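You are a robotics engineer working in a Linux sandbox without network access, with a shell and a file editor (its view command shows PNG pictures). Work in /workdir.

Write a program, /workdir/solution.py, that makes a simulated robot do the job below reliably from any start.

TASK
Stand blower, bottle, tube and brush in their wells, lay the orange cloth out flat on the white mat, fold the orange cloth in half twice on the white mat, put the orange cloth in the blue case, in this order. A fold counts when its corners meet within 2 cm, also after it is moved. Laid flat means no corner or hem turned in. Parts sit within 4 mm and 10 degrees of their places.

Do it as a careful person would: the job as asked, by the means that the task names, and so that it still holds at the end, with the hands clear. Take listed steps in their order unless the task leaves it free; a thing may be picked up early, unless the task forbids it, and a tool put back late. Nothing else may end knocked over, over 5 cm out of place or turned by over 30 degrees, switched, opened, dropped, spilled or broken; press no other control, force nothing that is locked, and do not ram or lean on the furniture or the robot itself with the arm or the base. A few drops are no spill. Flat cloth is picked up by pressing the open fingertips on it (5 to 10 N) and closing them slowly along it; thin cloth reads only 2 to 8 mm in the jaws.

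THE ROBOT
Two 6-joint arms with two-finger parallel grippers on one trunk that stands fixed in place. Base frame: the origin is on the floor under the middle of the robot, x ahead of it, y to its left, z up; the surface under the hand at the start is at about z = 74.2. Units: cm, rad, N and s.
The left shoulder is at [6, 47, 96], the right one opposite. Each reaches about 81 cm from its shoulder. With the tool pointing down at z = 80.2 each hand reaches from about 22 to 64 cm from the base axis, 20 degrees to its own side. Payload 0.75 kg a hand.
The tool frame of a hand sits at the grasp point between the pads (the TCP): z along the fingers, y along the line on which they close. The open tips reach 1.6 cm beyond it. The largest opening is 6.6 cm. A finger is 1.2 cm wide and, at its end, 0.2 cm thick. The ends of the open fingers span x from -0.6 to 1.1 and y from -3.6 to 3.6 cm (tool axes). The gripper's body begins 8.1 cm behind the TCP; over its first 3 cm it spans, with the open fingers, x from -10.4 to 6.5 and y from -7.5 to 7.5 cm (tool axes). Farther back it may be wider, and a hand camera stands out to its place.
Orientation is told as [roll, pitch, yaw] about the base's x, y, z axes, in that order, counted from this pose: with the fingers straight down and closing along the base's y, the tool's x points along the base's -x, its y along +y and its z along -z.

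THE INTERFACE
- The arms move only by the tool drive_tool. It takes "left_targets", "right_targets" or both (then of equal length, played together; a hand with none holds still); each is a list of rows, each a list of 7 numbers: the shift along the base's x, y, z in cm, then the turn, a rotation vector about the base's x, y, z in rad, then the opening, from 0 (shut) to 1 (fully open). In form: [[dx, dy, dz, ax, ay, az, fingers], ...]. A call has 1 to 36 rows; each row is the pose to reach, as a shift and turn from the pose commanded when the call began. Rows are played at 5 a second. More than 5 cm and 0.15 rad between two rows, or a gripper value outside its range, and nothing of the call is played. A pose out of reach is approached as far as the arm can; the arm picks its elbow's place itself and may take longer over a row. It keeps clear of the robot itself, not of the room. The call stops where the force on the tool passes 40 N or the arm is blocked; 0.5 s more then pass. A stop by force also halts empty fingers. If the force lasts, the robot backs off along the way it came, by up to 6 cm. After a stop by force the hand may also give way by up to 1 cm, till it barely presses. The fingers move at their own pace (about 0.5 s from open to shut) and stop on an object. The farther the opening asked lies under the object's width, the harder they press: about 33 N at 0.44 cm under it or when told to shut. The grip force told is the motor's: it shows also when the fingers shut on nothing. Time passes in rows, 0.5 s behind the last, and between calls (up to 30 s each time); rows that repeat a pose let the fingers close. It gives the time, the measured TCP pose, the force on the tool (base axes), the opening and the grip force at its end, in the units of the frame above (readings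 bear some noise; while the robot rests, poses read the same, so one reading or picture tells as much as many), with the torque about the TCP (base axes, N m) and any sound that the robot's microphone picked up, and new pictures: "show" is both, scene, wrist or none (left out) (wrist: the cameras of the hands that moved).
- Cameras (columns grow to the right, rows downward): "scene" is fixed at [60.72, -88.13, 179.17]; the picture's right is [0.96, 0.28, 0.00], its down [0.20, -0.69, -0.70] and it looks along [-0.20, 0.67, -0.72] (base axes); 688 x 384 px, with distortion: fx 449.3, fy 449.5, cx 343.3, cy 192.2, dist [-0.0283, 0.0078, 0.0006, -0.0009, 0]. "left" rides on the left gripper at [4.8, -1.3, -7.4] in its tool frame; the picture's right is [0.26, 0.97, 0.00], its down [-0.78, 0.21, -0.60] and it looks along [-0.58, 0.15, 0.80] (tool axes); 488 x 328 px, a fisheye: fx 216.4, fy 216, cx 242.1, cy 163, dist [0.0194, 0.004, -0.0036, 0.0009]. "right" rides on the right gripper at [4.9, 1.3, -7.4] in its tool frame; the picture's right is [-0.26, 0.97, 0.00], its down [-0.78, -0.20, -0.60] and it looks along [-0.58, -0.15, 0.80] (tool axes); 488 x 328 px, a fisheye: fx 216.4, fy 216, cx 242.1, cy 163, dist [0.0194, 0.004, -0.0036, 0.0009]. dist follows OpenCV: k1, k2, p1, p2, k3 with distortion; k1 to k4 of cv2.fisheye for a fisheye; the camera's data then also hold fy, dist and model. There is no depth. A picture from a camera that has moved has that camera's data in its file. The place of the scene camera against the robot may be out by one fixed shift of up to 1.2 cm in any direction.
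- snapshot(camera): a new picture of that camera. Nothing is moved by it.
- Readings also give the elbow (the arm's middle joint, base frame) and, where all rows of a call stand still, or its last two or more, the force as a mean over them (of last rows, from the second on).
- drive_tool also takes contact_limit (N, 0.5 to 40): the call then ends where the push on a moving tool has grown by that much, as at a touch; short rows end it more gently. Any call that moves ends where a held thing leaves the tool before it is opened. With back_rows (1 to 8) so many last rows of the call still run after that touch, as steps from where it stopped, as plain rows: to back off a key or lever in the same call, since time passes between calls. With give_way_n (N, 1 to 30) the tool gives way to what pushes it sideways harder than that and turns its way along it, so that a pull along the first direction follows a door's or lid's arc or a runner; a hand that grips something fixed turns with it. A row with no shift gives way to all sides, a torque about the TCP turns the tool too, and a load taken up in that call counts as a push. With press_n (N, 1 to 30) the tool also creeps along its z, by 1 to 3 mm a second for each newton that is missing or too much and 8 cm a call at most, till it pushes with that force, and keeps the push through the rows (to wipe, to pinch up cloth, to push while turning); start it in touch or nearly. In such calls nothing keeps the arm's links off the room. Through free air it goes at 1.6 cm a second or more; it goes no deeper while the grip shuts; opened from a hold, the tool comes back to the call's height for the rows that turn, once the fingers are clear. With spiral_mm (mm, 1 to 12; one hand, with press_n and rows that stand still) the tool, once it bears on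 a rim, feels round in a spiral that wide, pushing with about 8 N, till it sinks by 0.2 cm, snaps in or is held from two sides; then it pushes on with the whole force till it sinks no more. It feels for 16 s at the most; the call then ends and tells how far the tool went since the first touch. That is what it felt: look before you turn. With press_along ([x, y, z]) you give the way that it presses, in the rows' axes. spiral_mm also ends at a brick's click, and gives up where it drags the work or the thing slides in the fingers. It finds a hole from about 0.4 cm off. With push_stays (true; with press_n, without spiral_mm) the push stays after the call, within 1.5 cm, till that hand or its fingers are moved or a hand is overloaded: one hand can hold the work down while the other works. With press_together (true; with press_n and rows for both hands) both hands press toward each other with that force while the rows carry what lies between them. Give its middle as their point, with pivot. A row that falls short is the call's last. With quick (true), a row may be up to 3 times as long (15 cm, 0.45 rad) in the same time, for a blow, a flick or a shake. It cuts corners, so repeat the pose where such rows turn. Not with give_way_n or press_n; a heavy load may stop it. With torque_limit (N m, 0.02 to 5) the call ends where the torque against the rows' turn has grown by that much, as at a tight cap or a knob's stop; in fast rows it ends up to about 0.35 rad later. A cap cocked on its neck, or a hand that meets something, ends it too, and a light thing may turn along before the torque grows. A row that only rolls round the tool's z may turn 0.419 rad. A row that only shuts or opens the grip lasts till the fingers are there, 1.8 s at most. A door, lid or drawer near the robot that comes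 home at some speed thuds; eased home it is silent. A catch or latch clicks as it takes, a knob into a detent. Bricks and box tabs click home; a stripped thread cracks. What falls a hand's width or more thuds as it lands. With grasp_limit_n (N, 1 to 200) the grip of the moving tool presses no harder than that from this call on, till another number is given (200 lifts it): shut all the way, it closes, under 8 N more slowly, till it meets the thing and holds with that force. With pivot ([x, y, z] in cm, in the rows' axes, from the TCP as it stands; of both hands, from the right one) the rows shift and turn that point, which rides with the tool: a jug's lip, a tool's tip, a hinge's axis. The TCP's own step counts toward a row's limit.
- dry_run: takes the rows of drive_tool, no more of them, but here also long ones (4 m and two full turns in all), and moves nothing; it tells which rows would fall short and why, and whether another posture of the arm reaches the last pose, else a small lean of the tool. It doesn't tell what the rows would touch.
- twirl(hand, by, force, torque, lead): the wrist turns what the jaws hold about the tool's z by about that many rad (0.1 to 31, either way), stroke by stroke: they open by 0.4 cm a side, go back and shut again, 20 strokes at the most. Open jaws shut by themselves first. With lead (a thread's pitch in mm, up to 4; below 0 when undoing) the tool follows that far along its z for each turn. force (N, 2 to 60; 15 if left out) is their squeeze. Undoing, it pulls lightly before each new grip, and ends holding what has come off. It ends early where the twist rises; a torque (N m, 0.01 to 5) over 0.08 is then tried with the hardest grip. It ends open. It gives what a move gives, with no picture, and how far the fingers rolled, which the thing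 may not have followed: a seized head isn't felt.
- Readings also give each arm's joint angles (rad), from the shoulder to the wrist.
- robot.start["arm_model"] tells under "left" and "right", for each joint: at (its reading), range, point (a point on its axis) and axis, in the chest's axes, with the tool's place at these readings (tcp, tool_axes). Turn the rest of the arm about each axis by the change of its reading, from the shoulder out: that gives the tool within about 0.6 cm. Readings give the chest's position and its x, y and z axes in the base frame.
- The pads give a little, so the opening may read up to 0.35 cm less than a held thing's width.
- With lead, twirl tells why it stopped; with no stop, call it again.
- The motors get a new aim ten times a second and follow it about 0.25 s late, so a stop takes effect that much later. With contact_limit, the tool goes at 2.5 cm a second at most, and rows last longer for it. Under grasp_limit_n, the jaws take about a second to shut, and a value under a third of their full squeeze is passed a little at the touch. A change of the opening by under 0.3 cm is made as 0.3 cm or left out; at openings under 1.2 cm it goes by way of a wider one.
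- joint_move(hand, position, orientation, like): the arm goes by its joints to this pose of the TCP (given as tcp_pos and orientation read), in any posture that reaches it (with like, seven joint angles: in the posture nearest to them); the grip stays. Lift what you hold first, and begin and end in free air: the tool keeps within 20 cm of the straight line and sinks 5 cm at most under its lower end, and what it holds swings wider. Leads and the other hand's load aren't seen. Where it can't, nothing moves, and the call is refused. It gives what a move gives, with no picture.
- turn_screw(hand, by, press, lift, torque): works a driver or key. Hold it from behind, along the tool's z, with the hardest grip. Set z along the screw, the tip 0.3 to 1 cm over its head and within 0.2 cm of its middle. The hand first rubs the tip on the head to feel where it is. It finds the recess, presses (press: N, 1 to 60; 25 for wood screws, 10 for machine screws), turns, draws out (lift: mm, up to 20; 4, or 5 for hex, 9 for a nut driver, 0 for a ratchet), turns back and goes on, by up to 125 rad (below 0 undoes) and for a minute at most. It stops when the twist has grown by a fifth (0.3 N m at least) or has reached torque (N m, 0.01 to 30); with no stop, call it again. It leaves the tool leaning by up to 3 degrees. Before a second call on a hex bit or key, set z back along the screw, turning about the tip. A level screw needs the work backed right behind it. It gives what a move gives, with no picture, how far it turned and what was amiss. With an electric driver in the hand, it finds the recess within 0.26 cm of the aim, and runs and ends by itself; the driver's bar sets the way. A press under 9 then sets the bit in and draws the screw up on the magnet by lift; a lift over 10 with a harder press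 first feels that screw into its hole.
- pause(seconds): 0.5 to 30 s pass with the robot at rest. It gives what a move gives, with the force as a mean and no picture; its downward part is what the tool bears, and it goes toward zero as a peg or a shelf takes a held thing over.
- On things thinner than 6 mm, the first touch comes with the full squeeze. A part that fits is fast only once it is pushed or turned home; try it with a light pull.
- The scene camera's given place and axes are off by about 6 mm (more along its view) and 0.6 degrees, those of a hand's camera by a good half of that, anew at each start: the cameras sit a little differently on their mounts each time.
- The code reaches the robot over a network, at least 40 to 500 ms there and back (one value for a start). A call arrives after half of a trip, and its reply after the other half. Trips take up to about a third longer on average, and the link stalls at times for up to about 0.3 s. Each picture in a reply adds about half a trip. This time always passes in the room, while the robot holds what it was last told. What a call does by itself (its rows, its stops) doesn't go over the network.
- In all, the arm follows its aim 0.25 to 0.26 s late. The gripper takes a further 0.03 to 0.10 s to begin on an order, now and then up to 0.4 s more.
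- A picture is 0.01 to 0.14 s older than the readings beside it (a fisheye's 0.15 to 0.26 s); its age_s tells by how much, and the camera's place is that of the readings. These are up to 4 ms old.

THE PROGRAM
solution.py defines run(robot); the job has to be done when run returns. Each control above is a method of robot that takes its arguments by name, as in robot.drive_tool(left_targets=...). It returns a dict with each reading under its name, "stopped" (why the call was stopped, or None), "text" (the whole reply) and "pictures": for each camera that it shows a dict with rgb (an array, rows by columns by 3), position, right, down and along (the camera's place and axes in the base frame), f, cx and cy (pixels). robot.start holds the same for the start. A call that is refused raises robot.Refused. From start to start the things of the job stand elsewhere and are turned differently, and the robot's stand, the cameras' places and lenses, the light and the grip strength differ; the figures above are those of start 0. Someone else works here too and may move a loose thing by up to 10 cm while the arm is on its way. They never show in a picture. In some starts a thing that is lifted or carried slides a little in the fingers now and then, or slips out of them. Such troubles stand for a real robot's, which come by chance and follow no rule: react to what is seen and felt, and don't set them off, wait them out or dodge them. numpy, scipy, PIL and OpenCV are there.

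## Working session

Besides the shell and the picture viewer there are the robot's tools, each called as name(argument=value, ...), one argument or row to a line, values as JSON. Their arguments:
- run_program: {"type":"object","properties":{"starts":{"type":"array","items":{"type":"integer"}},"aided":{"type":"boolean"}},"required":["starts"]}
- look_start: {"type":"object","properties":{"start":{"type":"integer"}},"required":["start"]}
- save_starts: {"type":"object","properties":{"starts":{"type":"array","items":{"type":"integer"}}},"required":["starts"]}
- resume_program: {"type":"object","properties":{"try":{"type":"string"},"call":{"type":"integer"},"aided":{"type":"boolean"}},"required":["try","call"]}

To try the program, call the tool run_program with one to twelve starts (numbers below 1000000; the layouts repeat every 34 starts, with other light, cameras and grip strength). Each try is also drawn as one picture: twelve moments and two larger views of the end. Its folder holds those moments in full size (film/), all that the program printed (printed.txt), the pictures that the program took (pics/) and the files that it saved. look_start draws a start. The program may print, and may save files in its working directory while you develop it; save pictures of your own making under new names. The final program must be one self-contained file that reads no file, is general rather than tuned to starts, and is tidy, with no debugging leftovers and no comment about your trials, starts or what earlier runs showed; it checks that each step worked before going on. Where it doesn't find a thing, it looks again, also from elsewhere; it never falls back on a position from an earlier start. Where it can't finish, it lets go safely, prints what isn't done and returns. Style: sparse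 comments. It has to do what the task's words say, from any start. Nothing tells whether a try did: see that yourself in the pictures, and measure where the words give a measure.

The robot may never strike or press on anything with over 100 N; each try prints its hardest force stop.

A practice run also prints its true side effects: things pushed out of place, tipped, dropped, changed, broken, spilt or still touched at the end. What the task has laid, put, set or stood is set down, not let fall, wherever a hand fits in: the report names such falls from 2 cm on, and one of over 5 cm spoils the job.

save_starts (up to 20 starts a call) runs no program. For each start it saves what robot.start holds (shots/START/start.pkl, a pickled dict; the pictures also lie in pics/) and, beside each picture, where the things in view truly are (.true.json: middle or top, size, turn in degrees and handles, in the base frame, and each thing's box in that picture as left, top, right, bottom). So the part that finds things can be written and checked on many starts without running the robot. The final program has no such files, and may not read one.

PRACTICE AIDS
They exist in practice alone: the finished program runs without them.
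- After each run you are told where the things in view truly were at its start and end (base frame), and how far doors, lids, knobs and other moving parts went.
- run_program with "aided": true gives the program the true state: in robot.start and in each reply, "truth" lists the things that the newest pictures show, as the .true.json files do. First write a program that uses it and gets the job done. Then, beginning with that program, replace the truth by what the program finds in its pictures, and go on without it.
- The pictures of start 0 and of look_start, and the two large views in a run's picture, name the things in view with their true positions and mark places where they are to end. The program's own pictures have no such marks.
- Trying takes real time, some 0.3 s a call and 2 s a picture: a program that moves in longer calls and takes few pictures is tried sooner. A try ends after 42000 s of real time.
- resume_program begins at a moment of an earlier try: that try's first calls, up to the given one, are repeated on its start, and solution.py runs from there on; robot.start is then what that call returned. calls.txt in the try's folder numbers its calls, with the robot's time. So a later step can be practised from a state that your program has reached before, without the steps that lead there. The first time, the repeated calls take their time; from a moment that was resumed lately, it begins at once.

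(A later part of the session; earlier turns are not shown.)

```bash
cd /workdir; python3 many.py 2
```

```text
runs/090_start3
SEEN 0 VARIANT {}
SEEN 0 666.5 area 853 True (1.0, 75.1) 0:0.92*3 1:0.76*0 2:0.80*1 3:0.75*2
SEEN 1 698.0 area 431 True (0.5, 75.7) 0:0.64*0 1:0.77 2:0.75 3:0.86*1
 half    0:(0.4 -15.1 0.1) 1:(-0.0 14.6 0.1) 2:(-0.5 14.9 0.4) 3:(0.2 -14.5 0.1) max 30.0 [6.55, 6.6] top 75.7
 ridge   0:(0.2 -14.5 0.1) 1:(-0.1 14.0 0.1) 2:(-0.2 14.2 0.5) 3:(0.1 -13.7 0.3) max 28.7 [1.25, 6.6] top 77.1
 ridge   0:(0.5 -13.7 0.1) 1:(-0.4 13.0 0.1) 2:(-0.5 13.1 0.5) 3:(0.4 -12.3 0.4) max 26.8 [2.67, 6.6] top 77.3
 shut 0.4 [-0.01  0.12  0.68]
 shut    0:(0.3 -12.9 0.1) 1:(0.0 12.2 0.1) 2:(-0.5 11.7 0.5) 3:(0.1 -11.1 0.2) max 25.1 [2.67, 0.4] top 77.3
 end     0:(0.9 -12.9 0.1) 1:(-0.5 12.2 0.1) 2:(-1.0 11.7 0.5) 3:(0.5 -11.1 0.2) max 25.1 [0.33, 0.4] top 77.3
 up      0:(0.7 -1.0 1.7) 1:(-0.2 -0.2 3.3) 2:(-1.0 1.9 3.8) 3:(0.4 -0.6 3.6) max 4.0 [0.33, 0.4] top 92.1
 hang    0:(0.9 -1.3 3.0) 1:(0.1 -0.6 4.5) 2:(-1.4 2.6 5.3) 3:(0.4 -0.8 4.7) max 5.1 [0.33, 0.4] top 93.9
 down    0:(0.9 1.2 0.1) 1:(-0.5 0.1 0.1) 2:(-0.6 -0.1 0.3) 3:(0.1 -1.2 0.2) max 2.5 [0.33, 0.4] top 78.3
[((0.9042347110818838), (1.159)), ((1.8380751162004145), (0.436))]
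 free    0:(1.3 1.8 0.1) 1:(-0.4 0.1 0.1) 2:(-1.4 -1.6 0.4) 3:(0.5 -0.4 0.2) max 4.4 [2.02, 2.0] top 76.4
SEEN 2 786.9 area 236 True (0.29, 76.4) 0:0.00*2 1:0.79 2:0.64 3:0.14 4:0.00*0
   sides [14.09 14.59 17.06 16.94] [0.35 0.44 0.92 2.43] 1.5 pairs [2.38 2.02 2.29 2.34 4.37 1.  ] own [[32.0, 10.4, 74.3], [31.4, 8.1, 74.3], [31.3, 6.1, 74.6], [32.4, 8
runs/091_start3
SEEN 0 VARIANT {'stop': 2.0, 'tent': 2.0}
SEEN 0 666.5 area 852 True (1.0, 75.1) 0:0.92*3 1:0.66*0 2:0.78*1 3:0.62*2
SEEN 1 698.9 area 432 True (0.5, 75.7) 0:0.73*0 1:0.80 2:0.86 3:0.69*1
 half    0:(0.4 -15.1 0.1) 1:(-0.0 14.7 0.1) 2:(-0.5 14.9 0.4) 3:(0.2 -14.5 0.1) max 30.0 [6.6, 6.6] top 75.7
 ridge   0:(0.3 -14.5 0.1) 1:(0.0 14.0 0.1) 2:(-0.4 14.4 0.5) 3:(0.0 -14.0 0.1) max 28.9 [1.8, 6.6] top 77.0
 ridge   0:(0.6 -12.8 0.1) 1:(-0.2 12.0 0.1) 2:(-0.6 12.2 0.6) 3:(0.3 -11.5 0.2) max 25.0 [2.02, 6.6] top 77.7
 shut 0.38 [0.19 0.09 0.87]
 shut    0:(0.5 -12.7 0.1) 1:(-0.0 11.9 0.1) 2:(-0.4 12.1 0.6) 3:(0.0 -11.3 0.1) max 24.7 [2.02, 0.38] top 77.7
STOP 42 stopped in row 3 (left hand): the held thing left the tool; the commanded pose is now the measured one
 end     0:(0.9 -12.6 0.1) 1:(-0.4 11.8 0.1) 2:(-0.8 12.0 0.6) 3:(0.3 -11.3 0.1) max 24.7 [0.35, 0.38] top 77.5
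 up      0:(0.6 -0.5 2.6) 1:(0.0 -0.4 4.0) 2:(-1.0 1.3 4.2) 3:(0.3 -0.5 4.4) max 2.8 [0.35, 0.38] top 92.9
 hang    0:(0.9 -1.1 3.1) 1:(-0.2 -0.1 4.4) 2:(-0.9 2.1 4.8) 3:(0.2 -0.8 4.7) max 4.0 [0.35, 0.38] top 94.3
 down    0:(0.9 0.7 0.1) 1:(-0.2 0.2 0.1) 2:(-0.8 0.4 0.3) 3:(0.1 -1.2 0.2) max 2.1 [0.38, 0.38] top 78.5
[((1.231046922675631), (1.145)), ((2.0141844526184656), (0.421))]
 free    0:(0.9 0.9 0.1) 1:(-0.2 0.4 0.1) 2:(-0.9 -0.3 0.8) 3:(0.1 -1.0 0.2) max 2.3 [1.93, 1.95] top 76.7
SEEN 2 785.7 area 216 True (0.28, 76.7) 0:0.23*3 1:0.91 2:0.87 3:0.22
   sides [14.36 14.3  15.3  15.15] [0.26 0.12 1.1  0.72] 0.4 pairs [1.22 1.18 1.36 2.11 2.26 1.42] own [[32.6, 9.9, 74.3], [31.9, 8.9, 74.3], [31.6, 8.0, 75.0], [32.8, 7.
```

View /workdir/v/a.png

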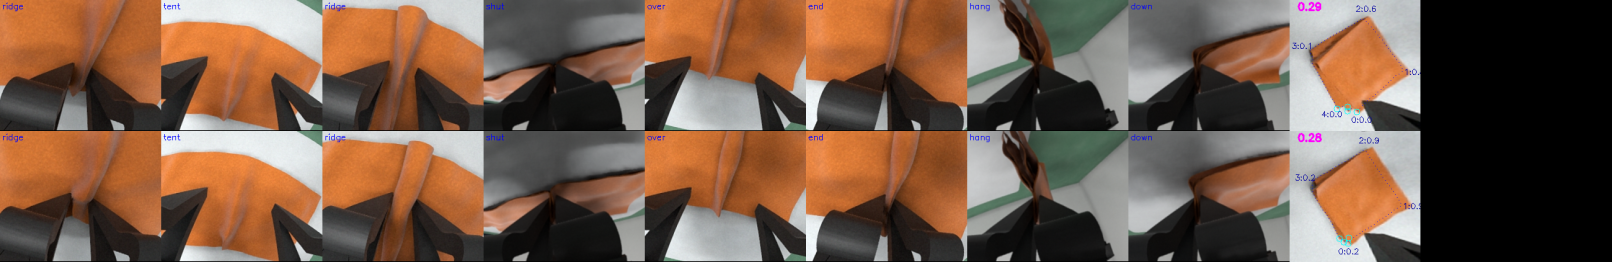

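```bash
cd /workdir && python3 - <<'E'
s=open('src/g_fold.py').read()
s=s.replace('''        self.hover({left: end})
''','''        self.hover({left: end if V.get("tent") else ridge})
''').replace('''(ridge, V.get("stop", 2.7))):''','''(ridge, V.get("stop", 2.0)))[0 if V.get("tent") else 1:]:''')
s=s.replace('''        self.release(dict.fromkeys(self.arms, -4.5 * back), leans)
''','''        self.fingers(dict.fromkeys(self.arms, 0.3), grasp_limit_n=200)
        self.trace({arm: [(point - way * back + z * UP, bearing(back)) for way, z in V.get("arc", ((0, 2.6), (1, 2.6), (2.2, 1.8), (2.8, 0.5), (2.8, 7)))]
                    for arm, point in zip(self.arms, (end, end + span))}, step=0.7, leans=leans)
''')
s=s.replace('''        rel(self, "  pinch"); snap(self, "stow", arm)  #D''','''        u = np.cross(inward, UP); relu(self, " pinch", u); wide(self, "stow", arm)  #D''')
s=s.replace('''rel(self, "  dragged")  #D''','''relu(self, " dragged", self.mat.R[:, 0]); wide(self, "dragged", arm)  #D''').replace('''rel(self, "  over")  #D''','''relu(self, " over", self.mat.R[:, 0])  #D''')
s=s.replace('''        rough = Case.guess(self.scene(), self.mat)
''','''        relu(self, " raised", u)  #D
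        rough = Case.guess(self.scene(), self.mat)
''')
s=s.replace('''        self.draw(past_wall((-5, 7.5)), step=1.2); ''','''        self.draw(past_wall((-5, 7.5)), step=1.2)
        ''')
open('src/g_fold.py','w').write(s)
s=open('e48.py').read().replace("if V.get('stow'): c.stow(o); rel(c,'stowed')","if V.get('stow',1): c.stow(o); relu(c,' stowed',c.mat.R[:,0])")
open('e48.py','w').write(s)
s=open('many.py').read().replace("'  hang'))","'  hang','SEEN 0 6','  case','   sides'))")
open('many.py','w').write(s)
E
./build.sh e48.py; echo '[{},{"flank":0},{"stop":1.5}]' > queue.json; grep -n "class Case" -A32 src/c_things.py
```

```text
133:class Case:
134-    """The case, in axes whose origin is the middle of its big compartment and whose x points to the wells."""
135-
136-    FLOOR, FOAM, RIM = 74.4, 76.63, 77.0
137-    HALF, END = 11.2, 17.7
138-    WELLS = {"blower": (14.6, 8.04, 2.32), "bottle": (14.6, 1.86, 1.82), "tube": (14.6, -3.63, 1.33), "brush": (14.6, -8.62, 0.93)}
139-
140-    def __init__(self, x, y, yaw):
141-        self.place, self.yaw = np.array([x, y, yaw]), yaw
142-        self.centre, self.R = np.array([x, y, 0.0]), rot(UP * yaw)
143-
144-    def point(self, x, y, z):
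145-        return self.centre + self.R @ np.array([x, y, z], float)
146-
147-    def local(self, points):
148-        return (np.asarray(points) - self.centre) @ self.R
149-
150-    def well(self, item):
151-        return self.point(*self.WELLS[item.name][:2], self.FLOOR)
152-
153-    def gap(self, points):
154-        """How far points lie outside the case, seen from above."""
155-        x, y, _ = np.moveaxis(self.local(points), -1, 0)
156-        return np.maximum(np.maximum(-x, np.abs(y)) - self.HALF, x - self.END) - 0.3
157-
158-    def spheres(self):
159-        """Balls along the tops of the walls."""
160-        along, across = np.arange(-self.HALF, self.END, 0.8), np.arange(-self.HALF, self.HALF, 0.8)
161-        walls = [(x, y) for x in along for y in (-self.HALF, self.HALF)] + [(x, y) for y in across for x in (-self.HALF, self.HALF, self.END)]
162-        return np.array([[*self.point(x, y, self.RIM - 0.3), 0.3] for x, y in walls])
163-
164-    @classmethod
165-    def guess(cls, view, mat):
```

resume_program(
  try="045_start3",
  call=388,
  aided=true,
)

```text
start 3: the program ran to its end; ended at 817 s after 76 calls; force stops 0; side effects: none; picture: runs/092_start3/film.png
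truly, at the start (base frame, cm): black air blower middle [65.7, 27.0, 79.4], turned -166.0 degrees; white spray bottle middle [56.9, 35.1, 79.1], turned 154.0 degrees; yellow swab tube middle [44.6, 55.5, 78.2], turned 93.0 degrees; red keyboard brush middle [54.5, 29.1, 78.6], turned -87.0 degrees; orange cloth middle [31.4, 35.8, 75.7], its own corners [[27.6, 35.3, 74.1], [34.2, 29.2, 74.1], [34.2, 30.2, 76.7], [34.9, 48.3, 74.2]], 24% lying open; white mat top [43.5, 6.0, 74.2], turned -90.0 degrees; blue case top [37.0, -27.5, 74.4], turned -90.0 degrees; blue case middle [40.2, -27.5, 75.5], turned -90.0 degrees
truly, at the end (base frame, cm): black air blower middle [51.3, -19.9, 79.8], turned 75.0 degrees; white spray bottle middle [51.5, -26.3, 79.5], turned 95.0 degrees; yellow swab tube middle [51.3, -31.6, 78.6], turned 29.0 degrees; red keyboard brush middle [51.4, -36.6, 79.0], turned -137.0 degrees; orange cloth middle [36.3, -20.3, 75.2], its own corners [[29.7, -34.6, 74.5], [29.6, -6.8, 74.3], [28.9, -6.8, 74.8], [30.1, -34.2, 74.7]], 48% lying open; white mat top [43.5, 6.0, 74.2], turned -90.0 degrees; blue case top [36.8, -27.9, 74.4], turned -90.0 degrees; blue case middle [40.0, -27.9, 75.5], turned -90.0 degrees; silver upright middle [33.5, -75.0, 77.0], turned -90.0 degrees; black cross rail middle [46.0, -75.0, 79.1], turned 0.0 degrees
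```

resume_program(
  try="045_start3",
  call=388,
  aided=true,
)

```text
start 3: the program ran to its end; ended at 826 s after 80 calls; force stops 0; side effects: none; picture: runs/093_start3/film.png
truly, at the start (base frame, cm): black air blower middle [65.7, 27.0, 79.4], turned -166.0 degrees; white spray bottle middle [56.9, 35.1, 79.1], turned 154.0 degrees; yellow swab tube middle [44.6, 55.5, 78.2], turned 93.0 degrees; red keyboard brush middle [54.5, 29.1, 78.6], turned -87.0 degrees; orange cloth middle [31.4, 35.8, 75.7], its own corners [[27.6, 35.3, 74.1], [34.2, 29.2, 74.1], [34.2, 30.2, 76.7], [34.9, 48.3, 74.2]], 24% lying open; white mat top [43.5, 6.0, 74.2], turned -90.0 degrees; blue case top [37.0, -27.5, 74.4], turned -90.0 degrees; blue case middle [40.2, -27.5, 75.5], turned -90.0 degrees
truly, at the end (base frame, cm): black air blower middle [51.3, -19.9, 79.8], turned 75.0 degrees; white spray bottle middle [51.5, -26.3, 79.5], turned 95.0 degrees; yellow swab tube middle [51.3, -31.6, 78.6], turned 29.0 degrees; red keyboard brush middle [51.4, -36.6, 79.0], turned -137.0 degrees; orange cloth middle [35.5, -28.4, 74.9], its own corners [[27.4, -22.7, 75.1], [26.0, -25.8, 74.5], [25.6, -26.0, 75.8], [27.2, -24.4, 74.9]], 28% lying open; white mat top [43.5, 6.0, 74.2], turned -90.0 degrees; blue case top [36.8, -27.9, 74.4], turned -90.0 degrees; blue case middle [40.0, -27.9, 75.5], turned -90.0 degrees
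```

resume_program(
  try="045_start3",
  call=388,
  aided=true,
)

```text
start 3: the program ran to its end; ended at 832 s after 84 calls; force stops 0; side effects: none; picture: runs/094_start3/film.png
truly, at the start (base frame, cm): black air blower middle [65.7, 27.0, 79.4], turned -166.0 degrees; white spray bottle middle [56.9, 35.1, 79.1], turned 154.0 degrees; yellow swab tube middle [44.6, 55.5, 78.2], turned 93.0 degrees; red keyboard brush middle [54.5, 29.1, 78.6], turned -87.0 degrees; orange cloth middle [31.4, 35.8, 75.7], its own corners [[27.6, 35.3, 74.1], [34.2, 29.2, 74.1], [34.2, 30.2, 76.7], [34.9, 48.3, 74.2]], 24% lying open; white mat top [43.5, 6.0, 74.2], turned -90.0 degrees; blue case top [37.0, -27.5, 74.4], turned -90.0 degrees; blue case middle [40.2, -27.5, 75.5], turned -90.0 degrees
truly, at the end (base frame, cm): black air blower middle [51.3, -19.9, 79.8], turned 75.0 degrees; white spray bottle middle [51.5, -26.3, 79.5], turned 95.0 degrees; yellow swab tube middle [51.3, -31.6, 78.6], turned 29.0 degrees; red keyboard brush middle [51.4, -36.6, 79.0], turned -137.0 degrees; orange cloth middle [36.2, -26.5, 74.9], its own corners [[29.3, -19.2, 74.8], [27.7, -21.9, 74.9], [26.9, -23.7, 75.2], [28.5, -20.3, 75.3]], 28% lying open; white mat top [43.5, 6.0, 74.2], turned -90.0 degrees; blue case top [36.8, -27.9, 74.4], turned -90.0 degrees; blue case middle [40.0, -27.9, 75.5], turned -90.0 degrees
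```

```bash
cd /workdir; python3 many.py 3
```

```text
runs/092_start3
SEEN 0 VARIANT {}
SEEN 1 697.7 area 432 True (0.5, 75.8) 0:0.72*0 1:0.68 2:0.78 3:0.69*1
 half    0:(0.4 -15.2 0.1) 1:(-0.0 14.7 0.1) 2:(-0.5 15.0 0.5) 3:(0.2 -14.5 0.1) max 30.1 [6.6, 6.58] top 75.8
 ridge   0:(0.5 -12.3 0.1) 1:(-0.1 11.8 0.1) 2:(-0.6 12.0 0.6) 3:(0.3 -11.6 0.1) max 24.3 [1.95, 6.58] top 77.3
 shut 0.68 [0.09 0.11 0.78]
 shut    0:(0.8 -11.2 0.1) 1:(-0.2 10.6 0.1) 2:(-1.0 10.3 0.5) 3:(0.4 -9.7 0.1) max 21.8 [1.95, 0.68] top 78.1
 shut 0.75 [0.03 0.48 0.88]
 shut    0:(0.3 -11.2 0.1) 1:(0.2 10.4 0.1) 2:(-0.5 10.3 0.5) 3:(-0.1 -9.6 0.1) max 21.6 [1.95, 0.75] top 78.4
 shut 0.55 [-0.08 -0.67  0.78]
 shut    0:(1.0 -10.2 0.1) 1:(-0.4 9.7 0.1) 2:(-1.2 9.4 0.5) 3:(0.6 -8.8 0.1) max 19.9 [1.95, 0.55] top 78.4
LOST the ridge did not come between the fingers
SEEN 2 769.3 area 365 True (0.43, 78.3) 0:0.43*0 1:0.78 2:0.80 3:0.74*2
 pinch   0:(1.6 -11.0 0.1) 1:(-0.9 9.7 0.1) 2:(-1.6 9.6 0.6) 3:(0.9 -8.3 2.2) max 20.8 [6.55, 0.38] top 78.2
 raised  0:(0.8 -11.1 7.7) 1:(-0.8 8.9 0.1) 2:(-1.5 8.8 0.6) 3:(1.4 -6.6 10.4) max 21.4 [6.55, 0.38] top 84.6
 dragged 0:(0.5 -14.3 8.9) 1:(-0.4 12.3 0.1) 2:(-1.1 12.4 0.5) 3:(0.9 -10.5 11.8) max 28.0 [6.55, 0.38] top 86.0
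 over    0:(0.6 -14.5 6.7) 1:(-0.4 13.4 0.1) 2:(-1.2 13.4 0.5) 3:(1.0 -12.4 9.1) max 28.7 [6.55, 0.38] top 83.9
 stowed  0:(0.1 -14.0 0.3) 1:(0.0 13.8 0.1) 2:(-0.7 13.8 0.6) 3:(0.5 -13.6 0.5) max 27.8 [6.55, 1.95] top 77.3
SEEN 3 816.3 area 405 False (0.48, 77.3) 0:0.82*0 1:0.61 2:0.68 3:0.77*1 4:0.00 5:0.00
runs/093_start3
SEEN 0 VARIANT {'flank': 0}
SEEN 1 697.9 area 431 True (0.5, 75.8) 0:0.73*0 1:0.78 2:0.87 3:0.73*1
 half    0:(0.4 -15.0 0.1) 1:(-0.0 14.6 0.1) 2:(-0.5 14.9 0.4) 3:(0.2 -14.5 0.1) max 30.0 [6.58, 6.6] top 75.8
 ridge   0:(0.8 -13.2 0.1) 1:(-0.3 12.3 0.1) 2:(-0.8 12.6 0.6) 3:(0.4 -11.7 0.1) max 25.9 [1.93, 6.6] top 77.1
 shut 0.42 [0.11 0.12 0.99]
 shut    0:(0.7 -13.0 0.1) 1:(-0.1 12.1 0.1) 2:(-0.7 12.1 0.5) 3:(0.2 -11.3 0.1) max 25.1 [1.95, 0.42] top 77.7
 end     0:(0.8 -12.8 0.1) 1:(-0.2 12.0 0.1) 2:(-0.7 12.0 0.4) 3:(0.0 -11.3 0.1) max 24.9 [0.8, 0.42] top 77.7
 up      0:(1.9 -1.2 1.9) 1:(-0.8 0.0 3.8) 2:(-1.9 1.6 3.8) 3:(0.8 -0.4 3.7) max 5.1 [0.35, 0.42] top 92.4
 hang    0:(1.9 -1.3 3.1) 1:(-0.9 -0.2 4.9) 2:(-1.8 2.1 4.8) 3:(0.8 -0.6 4.7) max 5.3 [0.35, 0.42] top 94.8
 down    0:(1.8 0.9 0.2) 1:(-0.8 -0.3 0.1) 2:(-1.3 0.4 0.3) 3:(0.3 -1.1 0.2) max 3.1 [0.35, 0.42] top 78.9
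[((1.3434631802505521), (1.157)), ((2.059260554241476), (0.442))]
 free    0:(1.9 1.2 0.3) 1:(-0.8 -0.4 0.1) 2:(-1.4 0.0 0.5) 3:(0.3 -0.8 0.2) max 3.5 [2.0, 1.95] top 77.0
SEEN 2 772.8 area 221 True (0.28, 77.0) 0:0.14*1 1:0.82 2:0.44 3:0.00 4:0.00 5:0.00*0
 pinch   0:(1.6 1.6 0.2) 1:(-0.7 -0.6 0.1) 2:(-1.3 -0.4 0.5) 3:(0.4 -0.6 0.3) max 3.5 [6.4, 0.7] top 77.2
 raised  0:(1.5 1.9 0.3) 1:(-0.7 -0.8 0.1) 2:(-1.5 -0.8 0.7) 3:(0.7 -0.3 0.1) max 4.1 [6.4, 0.5] top 83.8
 dragged 0:(0.8 1.8 0.3) 1:(-0.3 -1.4 1.2) 2:(-1.2 -0.6 2.4) 3:(0.9 0.1 0.8) max 3.8 [6.4, 0.5] top 85.4
 over    0:(0.8 2.0 0.6) 1:(-0.4 -1.2 0.5) 2:(-1.0 -1.0 1.4) 3:(0.7 0.3 0.5) max 3.6 [6.4, 0.5] top 83.4
 stowed  0:(0.8 2.0 0.9) 1:(-0.6 -1.1 0.3) 2:(-0.9 -1.3 1.6) 3:(0.6 0.3 0.7) max 3.8 [6.4, 2.0] top 77.0
SEEN 3 826.2 area 244 False (0.28, 77.0) 0:0.46 1:0.54 2:0.48 3:0.00*0 4:0.09*1
runs/094_start3
SEEN 0 VARIANT {'stop': 1.5}
SEEN 1 698.2 area 433 True (0.5, 75.8) 0:0.63*0 1:0.81 2:0.85 3:0.70*1
 half    0:(0.4 -15.1 0.1) 1:(0.1 14.7 0.1) 2:(-0.5 15.0 0.4) 3:(0.1 -14.5 0.1) max 30.1 [6.6, 6.6] top 75.8
 ridge   0:(0.6 -12.0 0.1) 1:(-0.2 11.4 0.1) 2:(-0.7 11.6 0.6) 3:(0.3 -11.0 0.1) max 23.7 [1.4, 6.6] top 77.3
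 shut 0.85 [0.05 0.06 0.79]
 shut    0:(0.8 -11.4 0.1) 1:(-0.0 10.8 0.1) 2:(-0.9 10.5 0.5) 3:(0.2 -9.8 0.1) max 22.2 [1.38, 0.85] top 77.9
 shut 0.53 [-0.03  0.64  0.86]
 shut    0:(0.2 -11.1 0.1) 1:(0.4 10.5 0.1) 2:(-0.4 10.2 0.5) 3:(-0.2 -9.6 0.1) max 21.6 [1.38, 0.53] top 78.3
 end     0:(0.4 -11.2 0.1) 1:(0.3 10.5 0.1) 2:(-0.4 10.4 0.4) 3:(-0.3 -9.7 0.1) max 21.7 [0.35, 0.4] top 78.3
 up      0:(0.9 -0.4 3.0) 1:(-0.2 -0.4 4.8) 2:(-1.2 1.2 5.2) 3:(0.4 -0.3 4.9) max 3.4 [0.35, 0.4] top 93.0
 hang    0:(0.9 -0.6 4.7) 1:(-0.2 -0.3 6.5) 2:(-1.3 1.9 7.0) 3:(0.5 -0.9 6.3) max 4.0 [0.35, 0.4] top 94.2
 down    0:(1.4 1.0 0.2) 1:(-0.3 0.0 0.2) 2:(-0.7 0.1 0.4) 3:(-0.3 -1.2 0.2) max 2.7 [0.35, 0.4] top 79.3
[((1.071772620290389), (1.169)), ((1.7465593678629148), (0.443))]
 free    0:(1.5 1.8 0.2) 1:(-0.6 -0.6 0.2) 2:(-1.2 -1.0 1.2) 3:(0.3 -0.2 0.3) max 4.1 [2.0, 1.98] top 76.5
SEEN 2 779.8 area 223 True (0.28, 76.5) 0:0.84 1:0.70 2:0.02 3:0.00*0 4:0.02*1
 pinch   0:(1.5 2.0 0.2) 1:(-0.6 -0.4 0.4) 2:(-1.2 -1.6 1.0) 3:(0.3 -0.0 0.4) max 4.6 [6.4, 0.4] top 77.1
 raised  0:(1.5 1.9 0.2) 1:(-0.5 -0.5 0.3) 2:(-1.3 -1.6 0.9) 3:(0.3 0.2 0.4) max 4.6 [6.4, 0.35] top 83.4
 dragged 0:(1.4 2.0 0.2) 1:(-0.5 -0.5 0.3) 2:(-1.3 -1.6 1.3) 3:(0.3 0.1 0.4) max 4.6 [6.4, 0.35] top 85.1
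 over    0:(1.2 2.0 0.6) 1:(-0.4 -0.7 0.6) 2:(-1.1 -2.3 1.3) 3:(0.4 0.9 0.9) max 5.0 [6.4, 0.35] top 83.3
 stowed  0:(1.2 2.1 0.6) 1:(-0.4 -0.6 0.7) 2:(-1.2 -2.4 1.0) 3:(0.4 1.0 1.1) max 5.1 [6.4, 2.0] top 76.9
SEEN 3 832.1 area 247 False (0.28, 76.9) 0:0.00*2 1:0.86 2:0.59 3:0.34 4:0.01*0
```

View /workdir/v/a.png

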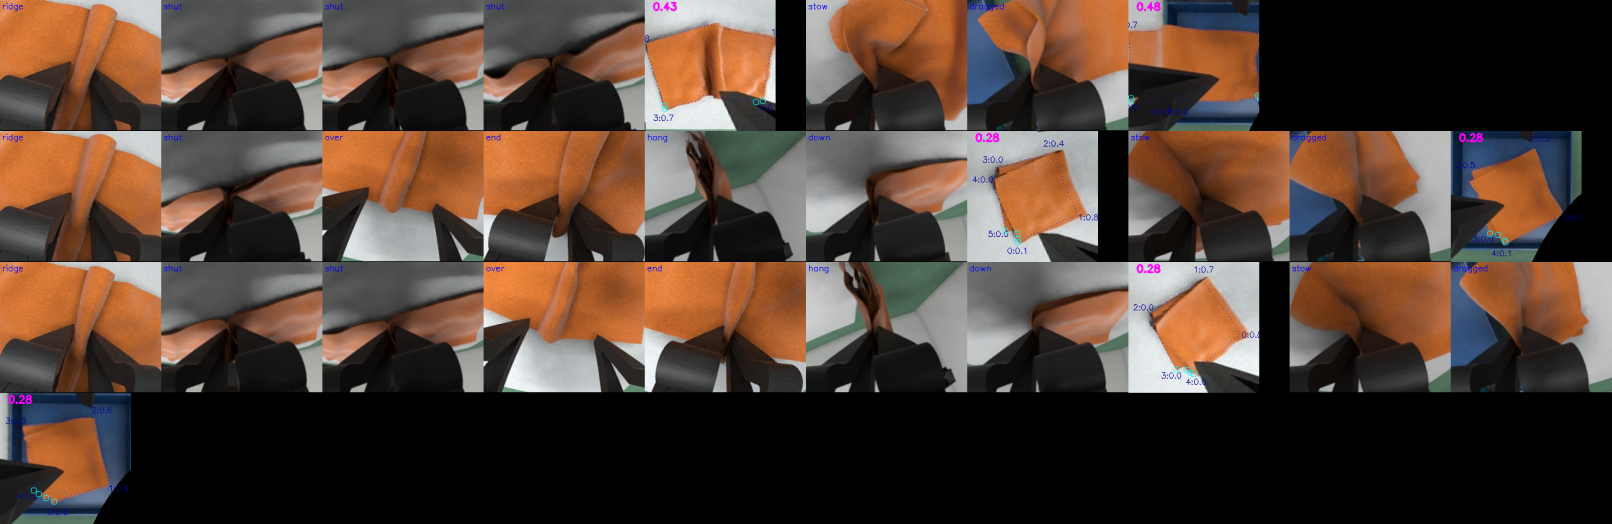

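```bash
cd /workdir && head -22 e45.py | cut -c1-250; grep -n "def room" -A14 src/*.py; grep -n "def hand_gap" -B12 -A12 src/*.py | cut -c1-170; grep -n "def take_turn" -B16 -A12 src/*.py | cut -c1-170; sed -n 345,385p src/a_core.py; python3 -c "
from lib import *
c=restore(Job,None,'/workdir/runs/029_start3/packed'); print(c.right.limits,c.left.limits)"
```

```text
def fold2(c,ol):
    A,B=c.arms; H=np.pi/2
    nr,fr,fl,nl=ol.quad(V['slant']); v=unit(nl+fl-nr-fr); u=np.cross(v,UP); o0=cc(c); hem,far=(nr+nl)/2,(fr+fl)/2; cl=bearing(v)
    relu(c,'half',u)
    g=Grip(hem+V.get('a',5.5)*u,cl,6.5); Rl=attitude(bearing(u),-V.get('away',.3)); g.pose=(g.point-Rl@TIP,Rl)
    w=V.get('w',3.5); tilt=V.get('tilt',.75); R=attitude(bearing(u),tilt,H)
    def at(x,z,w=w): return finger_pose(hem+x*u+z*UP,R,1,w)
    log(hem,far,A.reach(g.pose),A.reaches(g.pose),c.room(at(-1.2,0.4)),B.reaches(at(-2,0),at(1.2,0),at(0,20)),hands_gap(g.pose,at(1.5,2)))
    c.touch_down({A:g},V.get('press',9)); sh=np.r_[np.linspace(0,1,6)[1:],1]
    c.bear_down({A:[(np.zeros(3),(g.width+(V.get('stop',3.0)-g.width)*s)/6.6) for s in sh]},V.get('press',9),grasp_limit_n=200)
    log(' ridge',A.opening,(A.tip-g.point)@v,(cc(c)-o0)@v); hem=hem+((A.tip-g.point)@v)*v
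    if not V.get('stay',1): c.go(A,(A.pose[0]+7*UP,A.pose[1]),A.hand(far+10*UP,cl),step=1.5); log(' off',(cc(c)-o0)@v)
    c.go(B,at(-6,10),at(-2.5,3),grip=w/6.6); c.lower(B,at(-1.2,0),(1.2,.4))
    low=lambda: (B.pose[0]+B.pose[1]@(TIP+[0,B.opening/2,0])-hem)@np.array([u,v,UP]).T
    log(' landed',low()); wide(c,'front',B); d=V.get('d',1.3)
    c.go(B,at(d,.4),at(d+.3,2.0),step=.6); wide(c,'in',B)
    c.follow({B:[at(d+.3+.3*s,2+.5*s,w*(1-s)) for s in np.linspace(0,1,7)[1:]]},{B:0.},rest=2,grasp_limit_n=200); c.call('pause',seconds=.5); log(' shut',B.opening,low(),(cc(c)-o0)@v,(cc(c)-o0)@u); wide(c,f'shut {B.opening}',B)
    if V.get('stay',1): c.lift_off([A])
    g=Grip(far-V.get('c',2.2)*u,cl,V.get('cw',5.0)); assert c.can_take(A,g)
    c.take_turn=lambda a:None; c.outline=Still(); c.pinch({A:g},7,200); relu(c,'pinched',u); wide(c,'C',A)
    P={a:at_height(a.tip,MAT_Z) for a in c.arms}; P[A]=P[A]-.3*u; way=-v; go=V.get('go',4)
    def lay(*places,**k):
src/d_items.py:135:    def room(self, pose):
src/d_items.py-136-        """How far the hand's body keeps from the table, the case, the walls and the robot's stand."""
src/d_items.py-137-        corners = pose[0] + HAND_CORNERS @ pose[1].T
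src/d_items.py-138-        x, y = self.mat.local(corners).T
src/d_items.py-139-        below = np.where(self.case.gap(corners) < 5, Case.RIM - 1.5, TABLE_Z) if self.case else Case.RIM
src/d_items.py-140-        stand = np.maximum(corners[:, 0] - STAND_X, corners[:, 2] - STAND_Z)
src/d_items.py-141-        return min(FAR_WALL - x.max(), SIDE_WALL - y.max(), np.min(corners[:, 2] - below), stand.min())
src/d_items.py-142-
src/d_items.py-143-    def obstacles(self, but=None):
src/d_items.py-144-        return np.vstack([self.heap] + [item.spheres() for item in self.items if item is not but and item.foot is not None])
src/d_items.py-145-
src/d_items.py-146-    @staticmethod
src/d_items.py-147-    def opening_for(item):
src/d_items.py-148-        return min(FULL_OPEN, item.width + 2.2)
src/d_items.py-149-
src/d_items.py-1-
src/d_items.py-2-
src/d_items.py-3-# ---------------------------------------------------------------- handling the items
src/d_items.py-4-
src/d_items.py-5-PAD = np.array([0.26, 0.0, 0.6])
src/d_items.py-6-HAND_CORNERS = np.array([*itertools.product((-10.4, 6.5), (-7.5, 7.5), (-8.1, -12, -16, -20)), (7.5, 0, -6.5)])
src/d_items.py-7-
src/d_items.py-8-
src/d_items.py-9-class Lost(Trouble):
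src/d_items.py-10-    """A thing is no longer where it was seen or held."""
src/d_items.py-11-
src/d_items.py-12-
src/d_items.py:13:def hand_gap(pose, opening, balls):
src/d_items.py-14-    """How near the hand comes to balls given as rows of (x, y, z, radius)."""
src/d_items.py-15-    x, y, z = ((balls[:, :3] - pose[0]) @ pose[1]).T
src/d_items.py-16-    back, out = TIP[2] - z, np.abs(y) - opening / 2
src/d_items.py-17-    finger = np.max([np.abs(x - 0.26) - 0.5 - 0.3 * np.clip(back, 0, 6), -out, 0.9 * (out - 0.3 - 0.45 * np.maximum(back, 0)), -back], 0)
src/d_items.py-18-    body = np.max([x - 6.5, -10.4 - x, np.abs(y) - 7.5, z + 8.1], 0)
src/d_items.py-19-    camera = norm(np.c_[x - 5.2, y / 1.5, z + 8.5]) - 3
src/d_items.py-20-    return np.min(np.min([finger, body, camera], 0) - balls[:, 3], initial=9.0)
src/d_items.py-21-
src/d_items.py-22-
src/d_items.py-23-class ItemHands(Cell):
src/d_items.py-24-    """Finds the items, brings them over to the right hand by way of the mat and stands them in their wells."""
src/d_items.py-25-
src/d_items.py-19-    camera = norm(np.c_[x - 5.2, y / 1.5, z + 8.5]) - 3
src/d_items.py-20-    return np.min(np.min([finger, body, camera], 0) - balls[:, 3], initial=9.0)
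src/d_items.py-21-
src/d_items.py-22-
src/d_items.py-23-class ItemHands(Cell):
src/d_items.py-24-    """Finds the items, brings them over to the right hand by way of the mat and stands them in their wells."""
src/d_items.py-25-
src/d_items.py-26-    def __init__(self, robot):
src/d_items.py-27-        super().__init__(robot)
src/d_items.py-28-        self.items, self.packed = kit(), []
src/d_items.py-29-        self.case = None
src/d_items.py-30-        self.heap = np.zeros((0, 4))
src/d_items.py-31-        self.held = self.holder = None
src/d_items.py-32-
src/d_items.py-33-    # -- looking
src/d_items.py-34-
src/d_items.py:35:    def take_turn(self, arm):
src/d_items.py-36-        other = self.left if arm is self.right else self.right
src/d_items.py-37-        if norm(other.pose[0] - self.home(other)[0]) > 3:
src/d_items.py-38-            self.park(other)
src/d_items.py-39-
src/d_items.py-40-    def rise(self, arm, z=89.0):
src/d_items.py-41-        p, R = arm.pose
src/d_items.py-42-        if p[2] < z - 0.5:
src/d_items.py-43-            self.go(arm, (at_height(p, z), R))
src/d_items.py-44-
src/d_items.py-45-    def viewpoint(self, arm, target, height, swing=0.0, back=0.25, dip=0.42):
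src/d_items.py-46-        """A pose from which the target shows well clear of the fingers, or None."""
src/d_items.py-47-        yaw = bearing(target - arm.shoulder) + swing

    @property
    def pose(self):
        return self.forward(self.q)[:2]

    @property
    def tip(self):
        p, R = self.pose
        return p + R @ TIP

    @property
    def closing(self):
        return bearing(self.pose[1][:, 1])

    @property
    def slope(self):
        return self.pose[1][2, 1]

    @property
    def force(self):
        return np.array(self.rig.reading[self.name + "_contact_force"])

    def forward(self, q, errors=None):
        """TCP, tool axes, and the points and axes of the joints."""
        e = self.errors if errors is None else errors
        R = rot([e[9], e[10], 0])
        t = self.shoulder - R @ self.shoulder + e[6:9]
        points, axes = np.empty((6, 3)), np.empty((6, 3))
        for i in range(6):
            if i in (2, 3):
                t = t + R @ unit(self.points[i] - self.points[i - 1]) * e[9 + i]
            points[i], axes[i] = R @ self.points[i] + t, R @ self.axes[i]
            R = R @ rot(self.axes[i] * (q[i] + e[i] - self.q0[i]))
            t = points[i] - R @ self.points[i]
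        return R @ (self.p0 + self.R0 @ e[19:22]) + t, R @ self.R0, points, axes

    def nominal(self, q):
        return self.forward(q, np.zeros_like(self.errors))[:2]

    def inverse(self, p, R, q=None, slack=False):
        """Joint readings for a pose, well inside the joints' ranges, or None; with slack, near enough will do."""
[[-3.05  3.05]
 [-1.82  1.22]
 [ 0.03  3.11]
 [-3.05  3.05]
 [-1.83  2.2 ]
 [-3.05  3.05]] [[-3.05  3.05]
 [-1.82  1.22]
 [ 0.03  3.11]
 [-3.05  3.05]
 [-1.83  2.2 ]
 [-3.05  3.05]]
```

```bash
cd /workdir && cat > e49.py <<'E'
def absu(c,tag,o,u):
    if not truth(c,'cloth'): return
    v=np.cross(UP,u); A=np.array([u,v,UP]).T
    log(f'{tag:8}',' '.join('%d:(%.1f %.1f %.1f)'%(i,*p) for i,p in enumerate((cc(c)-o)@A)),'max',round(float(pairs(c).max()),1),[a.opening for a in c.arms],'R (%.1f %.1f %.1f)'%tuple((c.right.tip-o)@A),'top',truth(c,'cloth')['top_z'])
def fold2(c,ol):
    A,B=c.arms
    nr,fr,fl,nl=ol.quad(); v=unit(nl+fl-nr-fr); u=np.cross(v,UP); say=lambda t: absu(c,t,nr,u); say('half')
    w0,stop=V.get('w0',6.0),V.get('stop',3.0)
    g=Grip(nr+(.8+w0/2)*u+V.get('a',5.5)*v,bearing(u),w0,-w0/2*u,lean=-V.get('away',.5)*v); assert c.can_take(A,g)
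    c.hover({A:g}); c.touch_down({A:g},9); sh=np.r_[np.linspace(0,1,6)[1:],1]
    c.bear_down({A:[(-s*(w0-stop)/2*u,(w0+(stop-w0)*s)/6.6) for s in sh]},9,grasp_limit_n=200); say('ridge'); wide(c,'ridge',A)
    mouth=nr+((A.tip-nr)@u)*u
    w=V.get('w',3.5); tilt=V.get('tilt',.75); R=B.hand(mouth,bearing(v),tilt*v)[1]
    def at(x,z,w=w): return finger_pose(mouth+x*v+z*UP,R,-1,w)
    log(' gap',arms_gap({A:A.pose,B:at(1.5,2)}),c.room(at(-1.2,.4)),B.inverse(*at(0,0)))
    c.go(B,at(-5,10),at(-2.5,3),grip=w/6.6); c.lower(B,at(-1.2,0),(1.2,.4)); wide(c,'front',B); d=V.get('d',1.3)
    c.go(B,at(d,.4),at(d+.3,1.5),step=.6); wide(c,'in',B)
    c.follow({B:[at(d+.3+.3*s,1.5+.5*s,w*(1-s)) for s in np.linspace(0,1,7)[1:]]},{B:0.},rest=2,grasp_limit_n=200); c.call('pause',seconds=.5); say('shut'); wide(c,f'shut {B.opening}',B)
    c.bear_down({A:[(s*(w0-stop)/4*u,(stop+(w0-stop)*s/2)/6.6) for s in sh]},5,grasp_limit_n=200)
    c.go(A,(A.pose[0]-7*A.pose[1][:,2],A.pose[1]),step=1.5); say('off')
    cw=V.get('cw',3.6); g=Grip(fr-V.get('ci',1.6)*u+1.3*v,bearing(u),cw,lean=-.7*v); assert c.can_take(A,g)
    c.go(A,(g.pose[0]+6*UP,g.pose[1])); c.pinch({A:g},5,200); say('pinched'); wide(c,'closed',A)
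    P={A:at_height(A.tip,MAT_Z),B:at_height(B.tip,MAT_Z)}; P[B]=P[B]+V.get('slack',.5)*u
    def pose(y,z,s,x=0): return {A:A.hand(P[A]+y*v+z*UP+x*u,bearing(u),-(.7+.2*s)*v),B:B.hand(P[B]+y*v+z*UP+x*u,bearing(v),(1-s)*tilt*v+s*V.get('lx',.3)*u)}
    def lay(*places,**k):
        ps=[pose(*p) for p in places]; log('  gaps',np.array([arms_gap(p) for p in ps]),np.array([(q[4] if (q:=B.inverse(*p[B])) is not None else np.nan) for p in ps]))
        glide(c,{a:[p[a] for p in ps] for a in c.arms},**k)
    lay((0,7,.2),(0,15.5,.5),rest=3); say('up'); snap(c,'up',B)
    o=cc(c); goal=o[[1,2]].mean(0); y=(goal-P[B])@v-V.get('short',1.6); x=(goal-o[[0,3]].mean(0))@u
    lay((y-10,13.5,.8,x/2),(y-4,9,1,x),(y-1,4.5,1,x)); say('over'); wide(c,'over',B)
    lay((y,2.5,1,x),(y,.8,1,x),step=.8); say('down'); wide(c,'down',B); wide(c,'down',A)
    c.fingers({A:.35},grasp_limit_n=200); c.go(A,(A.pose[0]+4*v+2*u,A.pose[1]),(A.pose[0]+7*v+3*u+7*UP,A.pose[1]),step=1); say('A free')
    c.fingers({B:.3},grasp_limit_n=200); c.go(B,(B.pose[0]+3.5*v,B.pose[1]),(B.pose[0]+3.5*v+7*UP-2*u,B.pose[1]),step=1); say('free')
    c.cloth_at=goal+7*u-7*v
def run(robot):
    e=Exp(robot,'/workdir/runs/029_start3/packed'); V.update(popq()); log('SEEN 0 VARIANT',V)
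    def show(c):
        o=seen(c,27); SNAPS.append(draw_note(NOTES[-1],0,210,14,o)); sheet(SNAPS,'sheet.png',6); return o
    def body(c):
        c.cloth_at=c.mat.point(2,0); c.first_fold(c.see_cloth()); ol=c.see_cloth(32); log('CALL',c.ncalls)
        fold2(c,ol); o=show(c)
    record(e.c,robot,body)
E
cat > t9.py <<'E'
from t5 import *
A,B=c.arms; u,v=np.eye(3)[:2]; nr=np.array([31.8,-10,MAT_Z]); fr=nr+14.6*u
g=Grip(nr+3.8*u+5.5*v,0,6,lean=-.5*v); print(c.can_take(A,g),g.pose[1][:,2])
mouth=nr+2.3*u; R=B.hand(mouth,np.pi/2,.75*v)[1]
at2=lambda x,z,w=3.5: finger_pose(mouth+x*v+z*UP,R,-1,w)
print(arms_gap({A:(g.pose[0]-1.5*u,g.pose[1]),B:at2(1.5,2)}),c.room(at2(-1.2,.4)),hand_gap(at2(-1.2,.4),3.5,c.case.spheres()),B.inverse(*at2(0,0)))
g=Grip(fr-1.6*u+1.3*v,0,3.6,lean=-.7*v); print(c.can_take(A,g),g.pose[1][:,2],arms_gap({A:g.pose,B:at2(1.9,2,0)}))
P={A:g.point,B:mouth+1.9*v+.5*u}
for y,z,s in ((0,7,.2),(0,15.5,.5),(3,13.5,.8),(9,9,1),(13,.8,1)):
    p={A:A.hand(P[A]+y*v+z*UP,0,-(.7+.2*s)*v),B:B.hand(P[B]+y*v+z*UP,np.pi/2,(1-s)*.75*v+s*.3*u)}
    print(arms_gap(p),B.inverse(*p[B]),A.inverse(*p[A]),c.room(p[A]))
E
./build.sh e49.py; python3 t9.py
```

```text
True [-0.   -0.48 -0.88]
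1.1220064616423313 2.277959157948615 -0.5051655254937685 [ 0.69  0.62  1.98  1.52  0.59 -0.79]
True [-0.   -0.69 -0.72] 6.5345884330495
5.396711871839518 [ 0.76  0.45  1.92  0.9   0.51 -0.09] [ 0.82  0.99  0.92  0.72  0.77 -1.13] 8.299750845535101
3.867861373872797 [0.88 0.29 1.75 0.15 0.77 0.71] [ 0.8   0.86  0.92  0.71  0.85 -1.07] 16.149666247613453
2.7175862371446726 [ 1.02  0.46  1.53 -0.2   0.95  1.03] [ 0.75  0.78  1.17  0.93  0.75 -1.34] 13.497963336781808
2.3159634958059074 [ 1.13  0.77  1.14 -0.34  1.16  1.16] [ 0.66  0.74  1.46  1.22  0.71 -1.76] 8.563753917304822
2.3159634958059074 [ 1.16  1.04  0.89 -0.35  1.15  1.2 ] [ 0.59  0.86  1.55  1.44  0.7  -2.11] 0.36375391730481965
```

```bash
cd /workdir && sed -i 's/-(.7+.2\*s)\*v/-(.7+.12*s)*v/' e49.py && ./build.sh e49.py; echo '[{"w":4.3,"tilt":0.72,"away":0.6,"a":6}]' > queue.json
```

```text
(no output)
```

resume_program(
  try="045_start3",
  call=388,
  aided=true,
)

```text
start 3: the program ran to its end; ended at 764 s after 56 calls; force stops 0; side effects: ck cloth is still touched; picture: runs/095_start3/film.png
truly, at the start (base frame, cm): black air blower middle [65.7, 27.0, 79.4], turned -166.0 degrees; white spray bottle middle [56.9, 35.1, 79.1], turned 154.0 degrees; yellow swab tube middle [44.6, 55.5, 78.2], turned 93.0 degrees; red keyboard brush middle [54.5, 29.1, 78.6], turned -87.0 degrees; orange cloth middle [31.4, 35.8, 75.7], its own corners [[27.6, 35.3, 74.1], [34.2, 29.2, 74.1], [34.2, 30.2, 76.7], [34.9, 48.3, 74.2]], 24% lying open; white mat top [43.5, 6.0, 74.2], turned -90.0 degrees; blue case top [37.0, -27.5, 74.4], turned -90.0 degrees; blue case middle [40.2, -27.5, 75.5], turned -90.0 degrees
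truly, at the end (base frame, cm): black air blower middle [51.3, -19.9, 79.8], turned 75.0 degrees; white spray bottle middle [51.5, -26.3, 79.5], turned 95.0 degrees; yellow swab tube middle [51.3, -31.6, 78.6], turned 29.0 degrees; red keyboard brush middle [51.4, -36.6, 79.0], turned -137.0 degrees; orange cloth middle [38.4, 9.8, 74.9], its own corners [[41.0, 3.1, 76.1], [33.2, 14.0, 74.3], [32.6, 14.3, 74.4], [25.6, 8.9, 76.5]], 27% lying open; white mat top [43.5, 6.0, 74.2], turned -90.0 degrees; blue case top [36.8, -27.9, 74.4], turned -90.0 degrees; blue case middle [40.0, -27.9, 75.5], turned -90.0 degrees
FAILED OutOfReach('the right hand cannot reach [28. 12. 76.]')
```

```bash
cd /workdir; python3 many.py 1
```

```text
runs/095_start3
SEEN 0 VARIANT {'w': 4.3, 'tilt': 0.72, 'away': 0.6, 'a': 6}
SEEN 1 698.5 area 432 True (0.51, 75.8) 0:0.73*0 1:0.78 2:0.77 3:0.60*2
CALL [18]
half     0:(1.1 -0.2 0.1) 1:(0.9 29.6 0.1) 2:(0.3 29.9 0.4) 3:(0.8 0.4 0.1) max 30.1 [6.6, 6.6] R (9.1 -0.3 24.5) top 75.8
ridge    0:(-0.1 1.2 0.1) 1:(0.2 28.1 0.1) 2:(-0.4 28.5 0.5) 3:(0.2 1.0 0.3) max 27.5 [2.98, 6.6] R (-1.2 -28.0 26.6) top 76.3
 gap 2.16 2.86 [ 0.69  0.62  1.93  1.39  0.59 -0.67]
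shut     0:(-0.0 1.1 0.1) 1:(0.2 28.1 0.1) 2:(-0.4 28.5 0.5) 3:(0.6 0.8 1.3) max 27.7 [2.98, 0.2] R (3.3 1.9 2.0) top 76.7
off      0:(-0.2 1.2 0.1) 1:(0.2 28.2 0.1) 2:(-0.3 28.5 0.5) 3:(0.6 0.6 1.4) max 27.9 [4.47, 0.2] R (3.2 1.8 2.0) top 76.7
pinched  0:(0.7 -0.6 0.1) 1:(0.3 28.1 0.1) 2:(-0.2 28.4 0.5) 3:(0.3 0.9 1.7) max 29.0 [0.2, 0.2] R (3.3 1.7 1.9) top 76.7
  gaps [4.65 2.75] [0.54 0.79]
up       0:(14.3 -1.7 0.2) 1:(0.9 21.8 0.1) 2:(0.4 22.1 0.5) 3:(1.4 0.4 15.7) max 27.6 [0.2, 0.17] R (4.0 1.9 15.6) top 90.5
  gaps [1.29 0.84 1.47] [1.04 1.28 1.22]
over     0:(10.5 10.4 1.9) 1:(0.9 21.8 0.1) 2:(0.4 22.1 0.3) 3:(-6.7 18.1 4.7) max 19.0 [0.2, 0.17] R (-3.6 19.2 4.5) top 80.3
  gaps [2.04 2.13] [1.13 1.09]
down     0:(9.8 10.2 2.0) 1:(0.9 21.8 0.1) 2:(0.4 22.1 0.3) 3:(-6.3 19.4 1.5) max 18.5 [0.2, 0.17] R (-3.4 20.5 0.9) top 77.3
A free   0:(9.6 13.2 1.9) 1:(2.0 24.2 0.1) 2:(1.4 24.4 0.2) 3:(-6.0 19.3 1.5) max 16.8 [2.27, 0.17] R (-3.2 20.5 0.9) top 77.2
FAILED 763.6 llow(paths, grips, rest, **options)
           ~~~~~~~~~~~^^^^^^^^^^^^^^^^^^^^^^^^^^^^^^^
  File "solution.py", line 2383, in follow
    return f0(self,paths,*a,**k)
  File "solution.py", line 591, in follow
    plans = {arm: arm.rows([path[i] for i in part], openings[arm][part], 3 if options.get("quick") else 1)
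                  ~~~~~~~~^^^^^^^^^^^^^^^^^^^^^^^^^^^^^^^^^^^^^^^^^^^^^^^^^^^^^^^^^^^^^^^^^^^^^^^^^^^^^^^^
  File "solution.py", line 542, in rows
    raise OutOfReach(f"the {self.name} hand cannot reach {np.round(p)}")
<run_path>.OutOfReach: the right hand cannot reach [28. 12. 76.]
```

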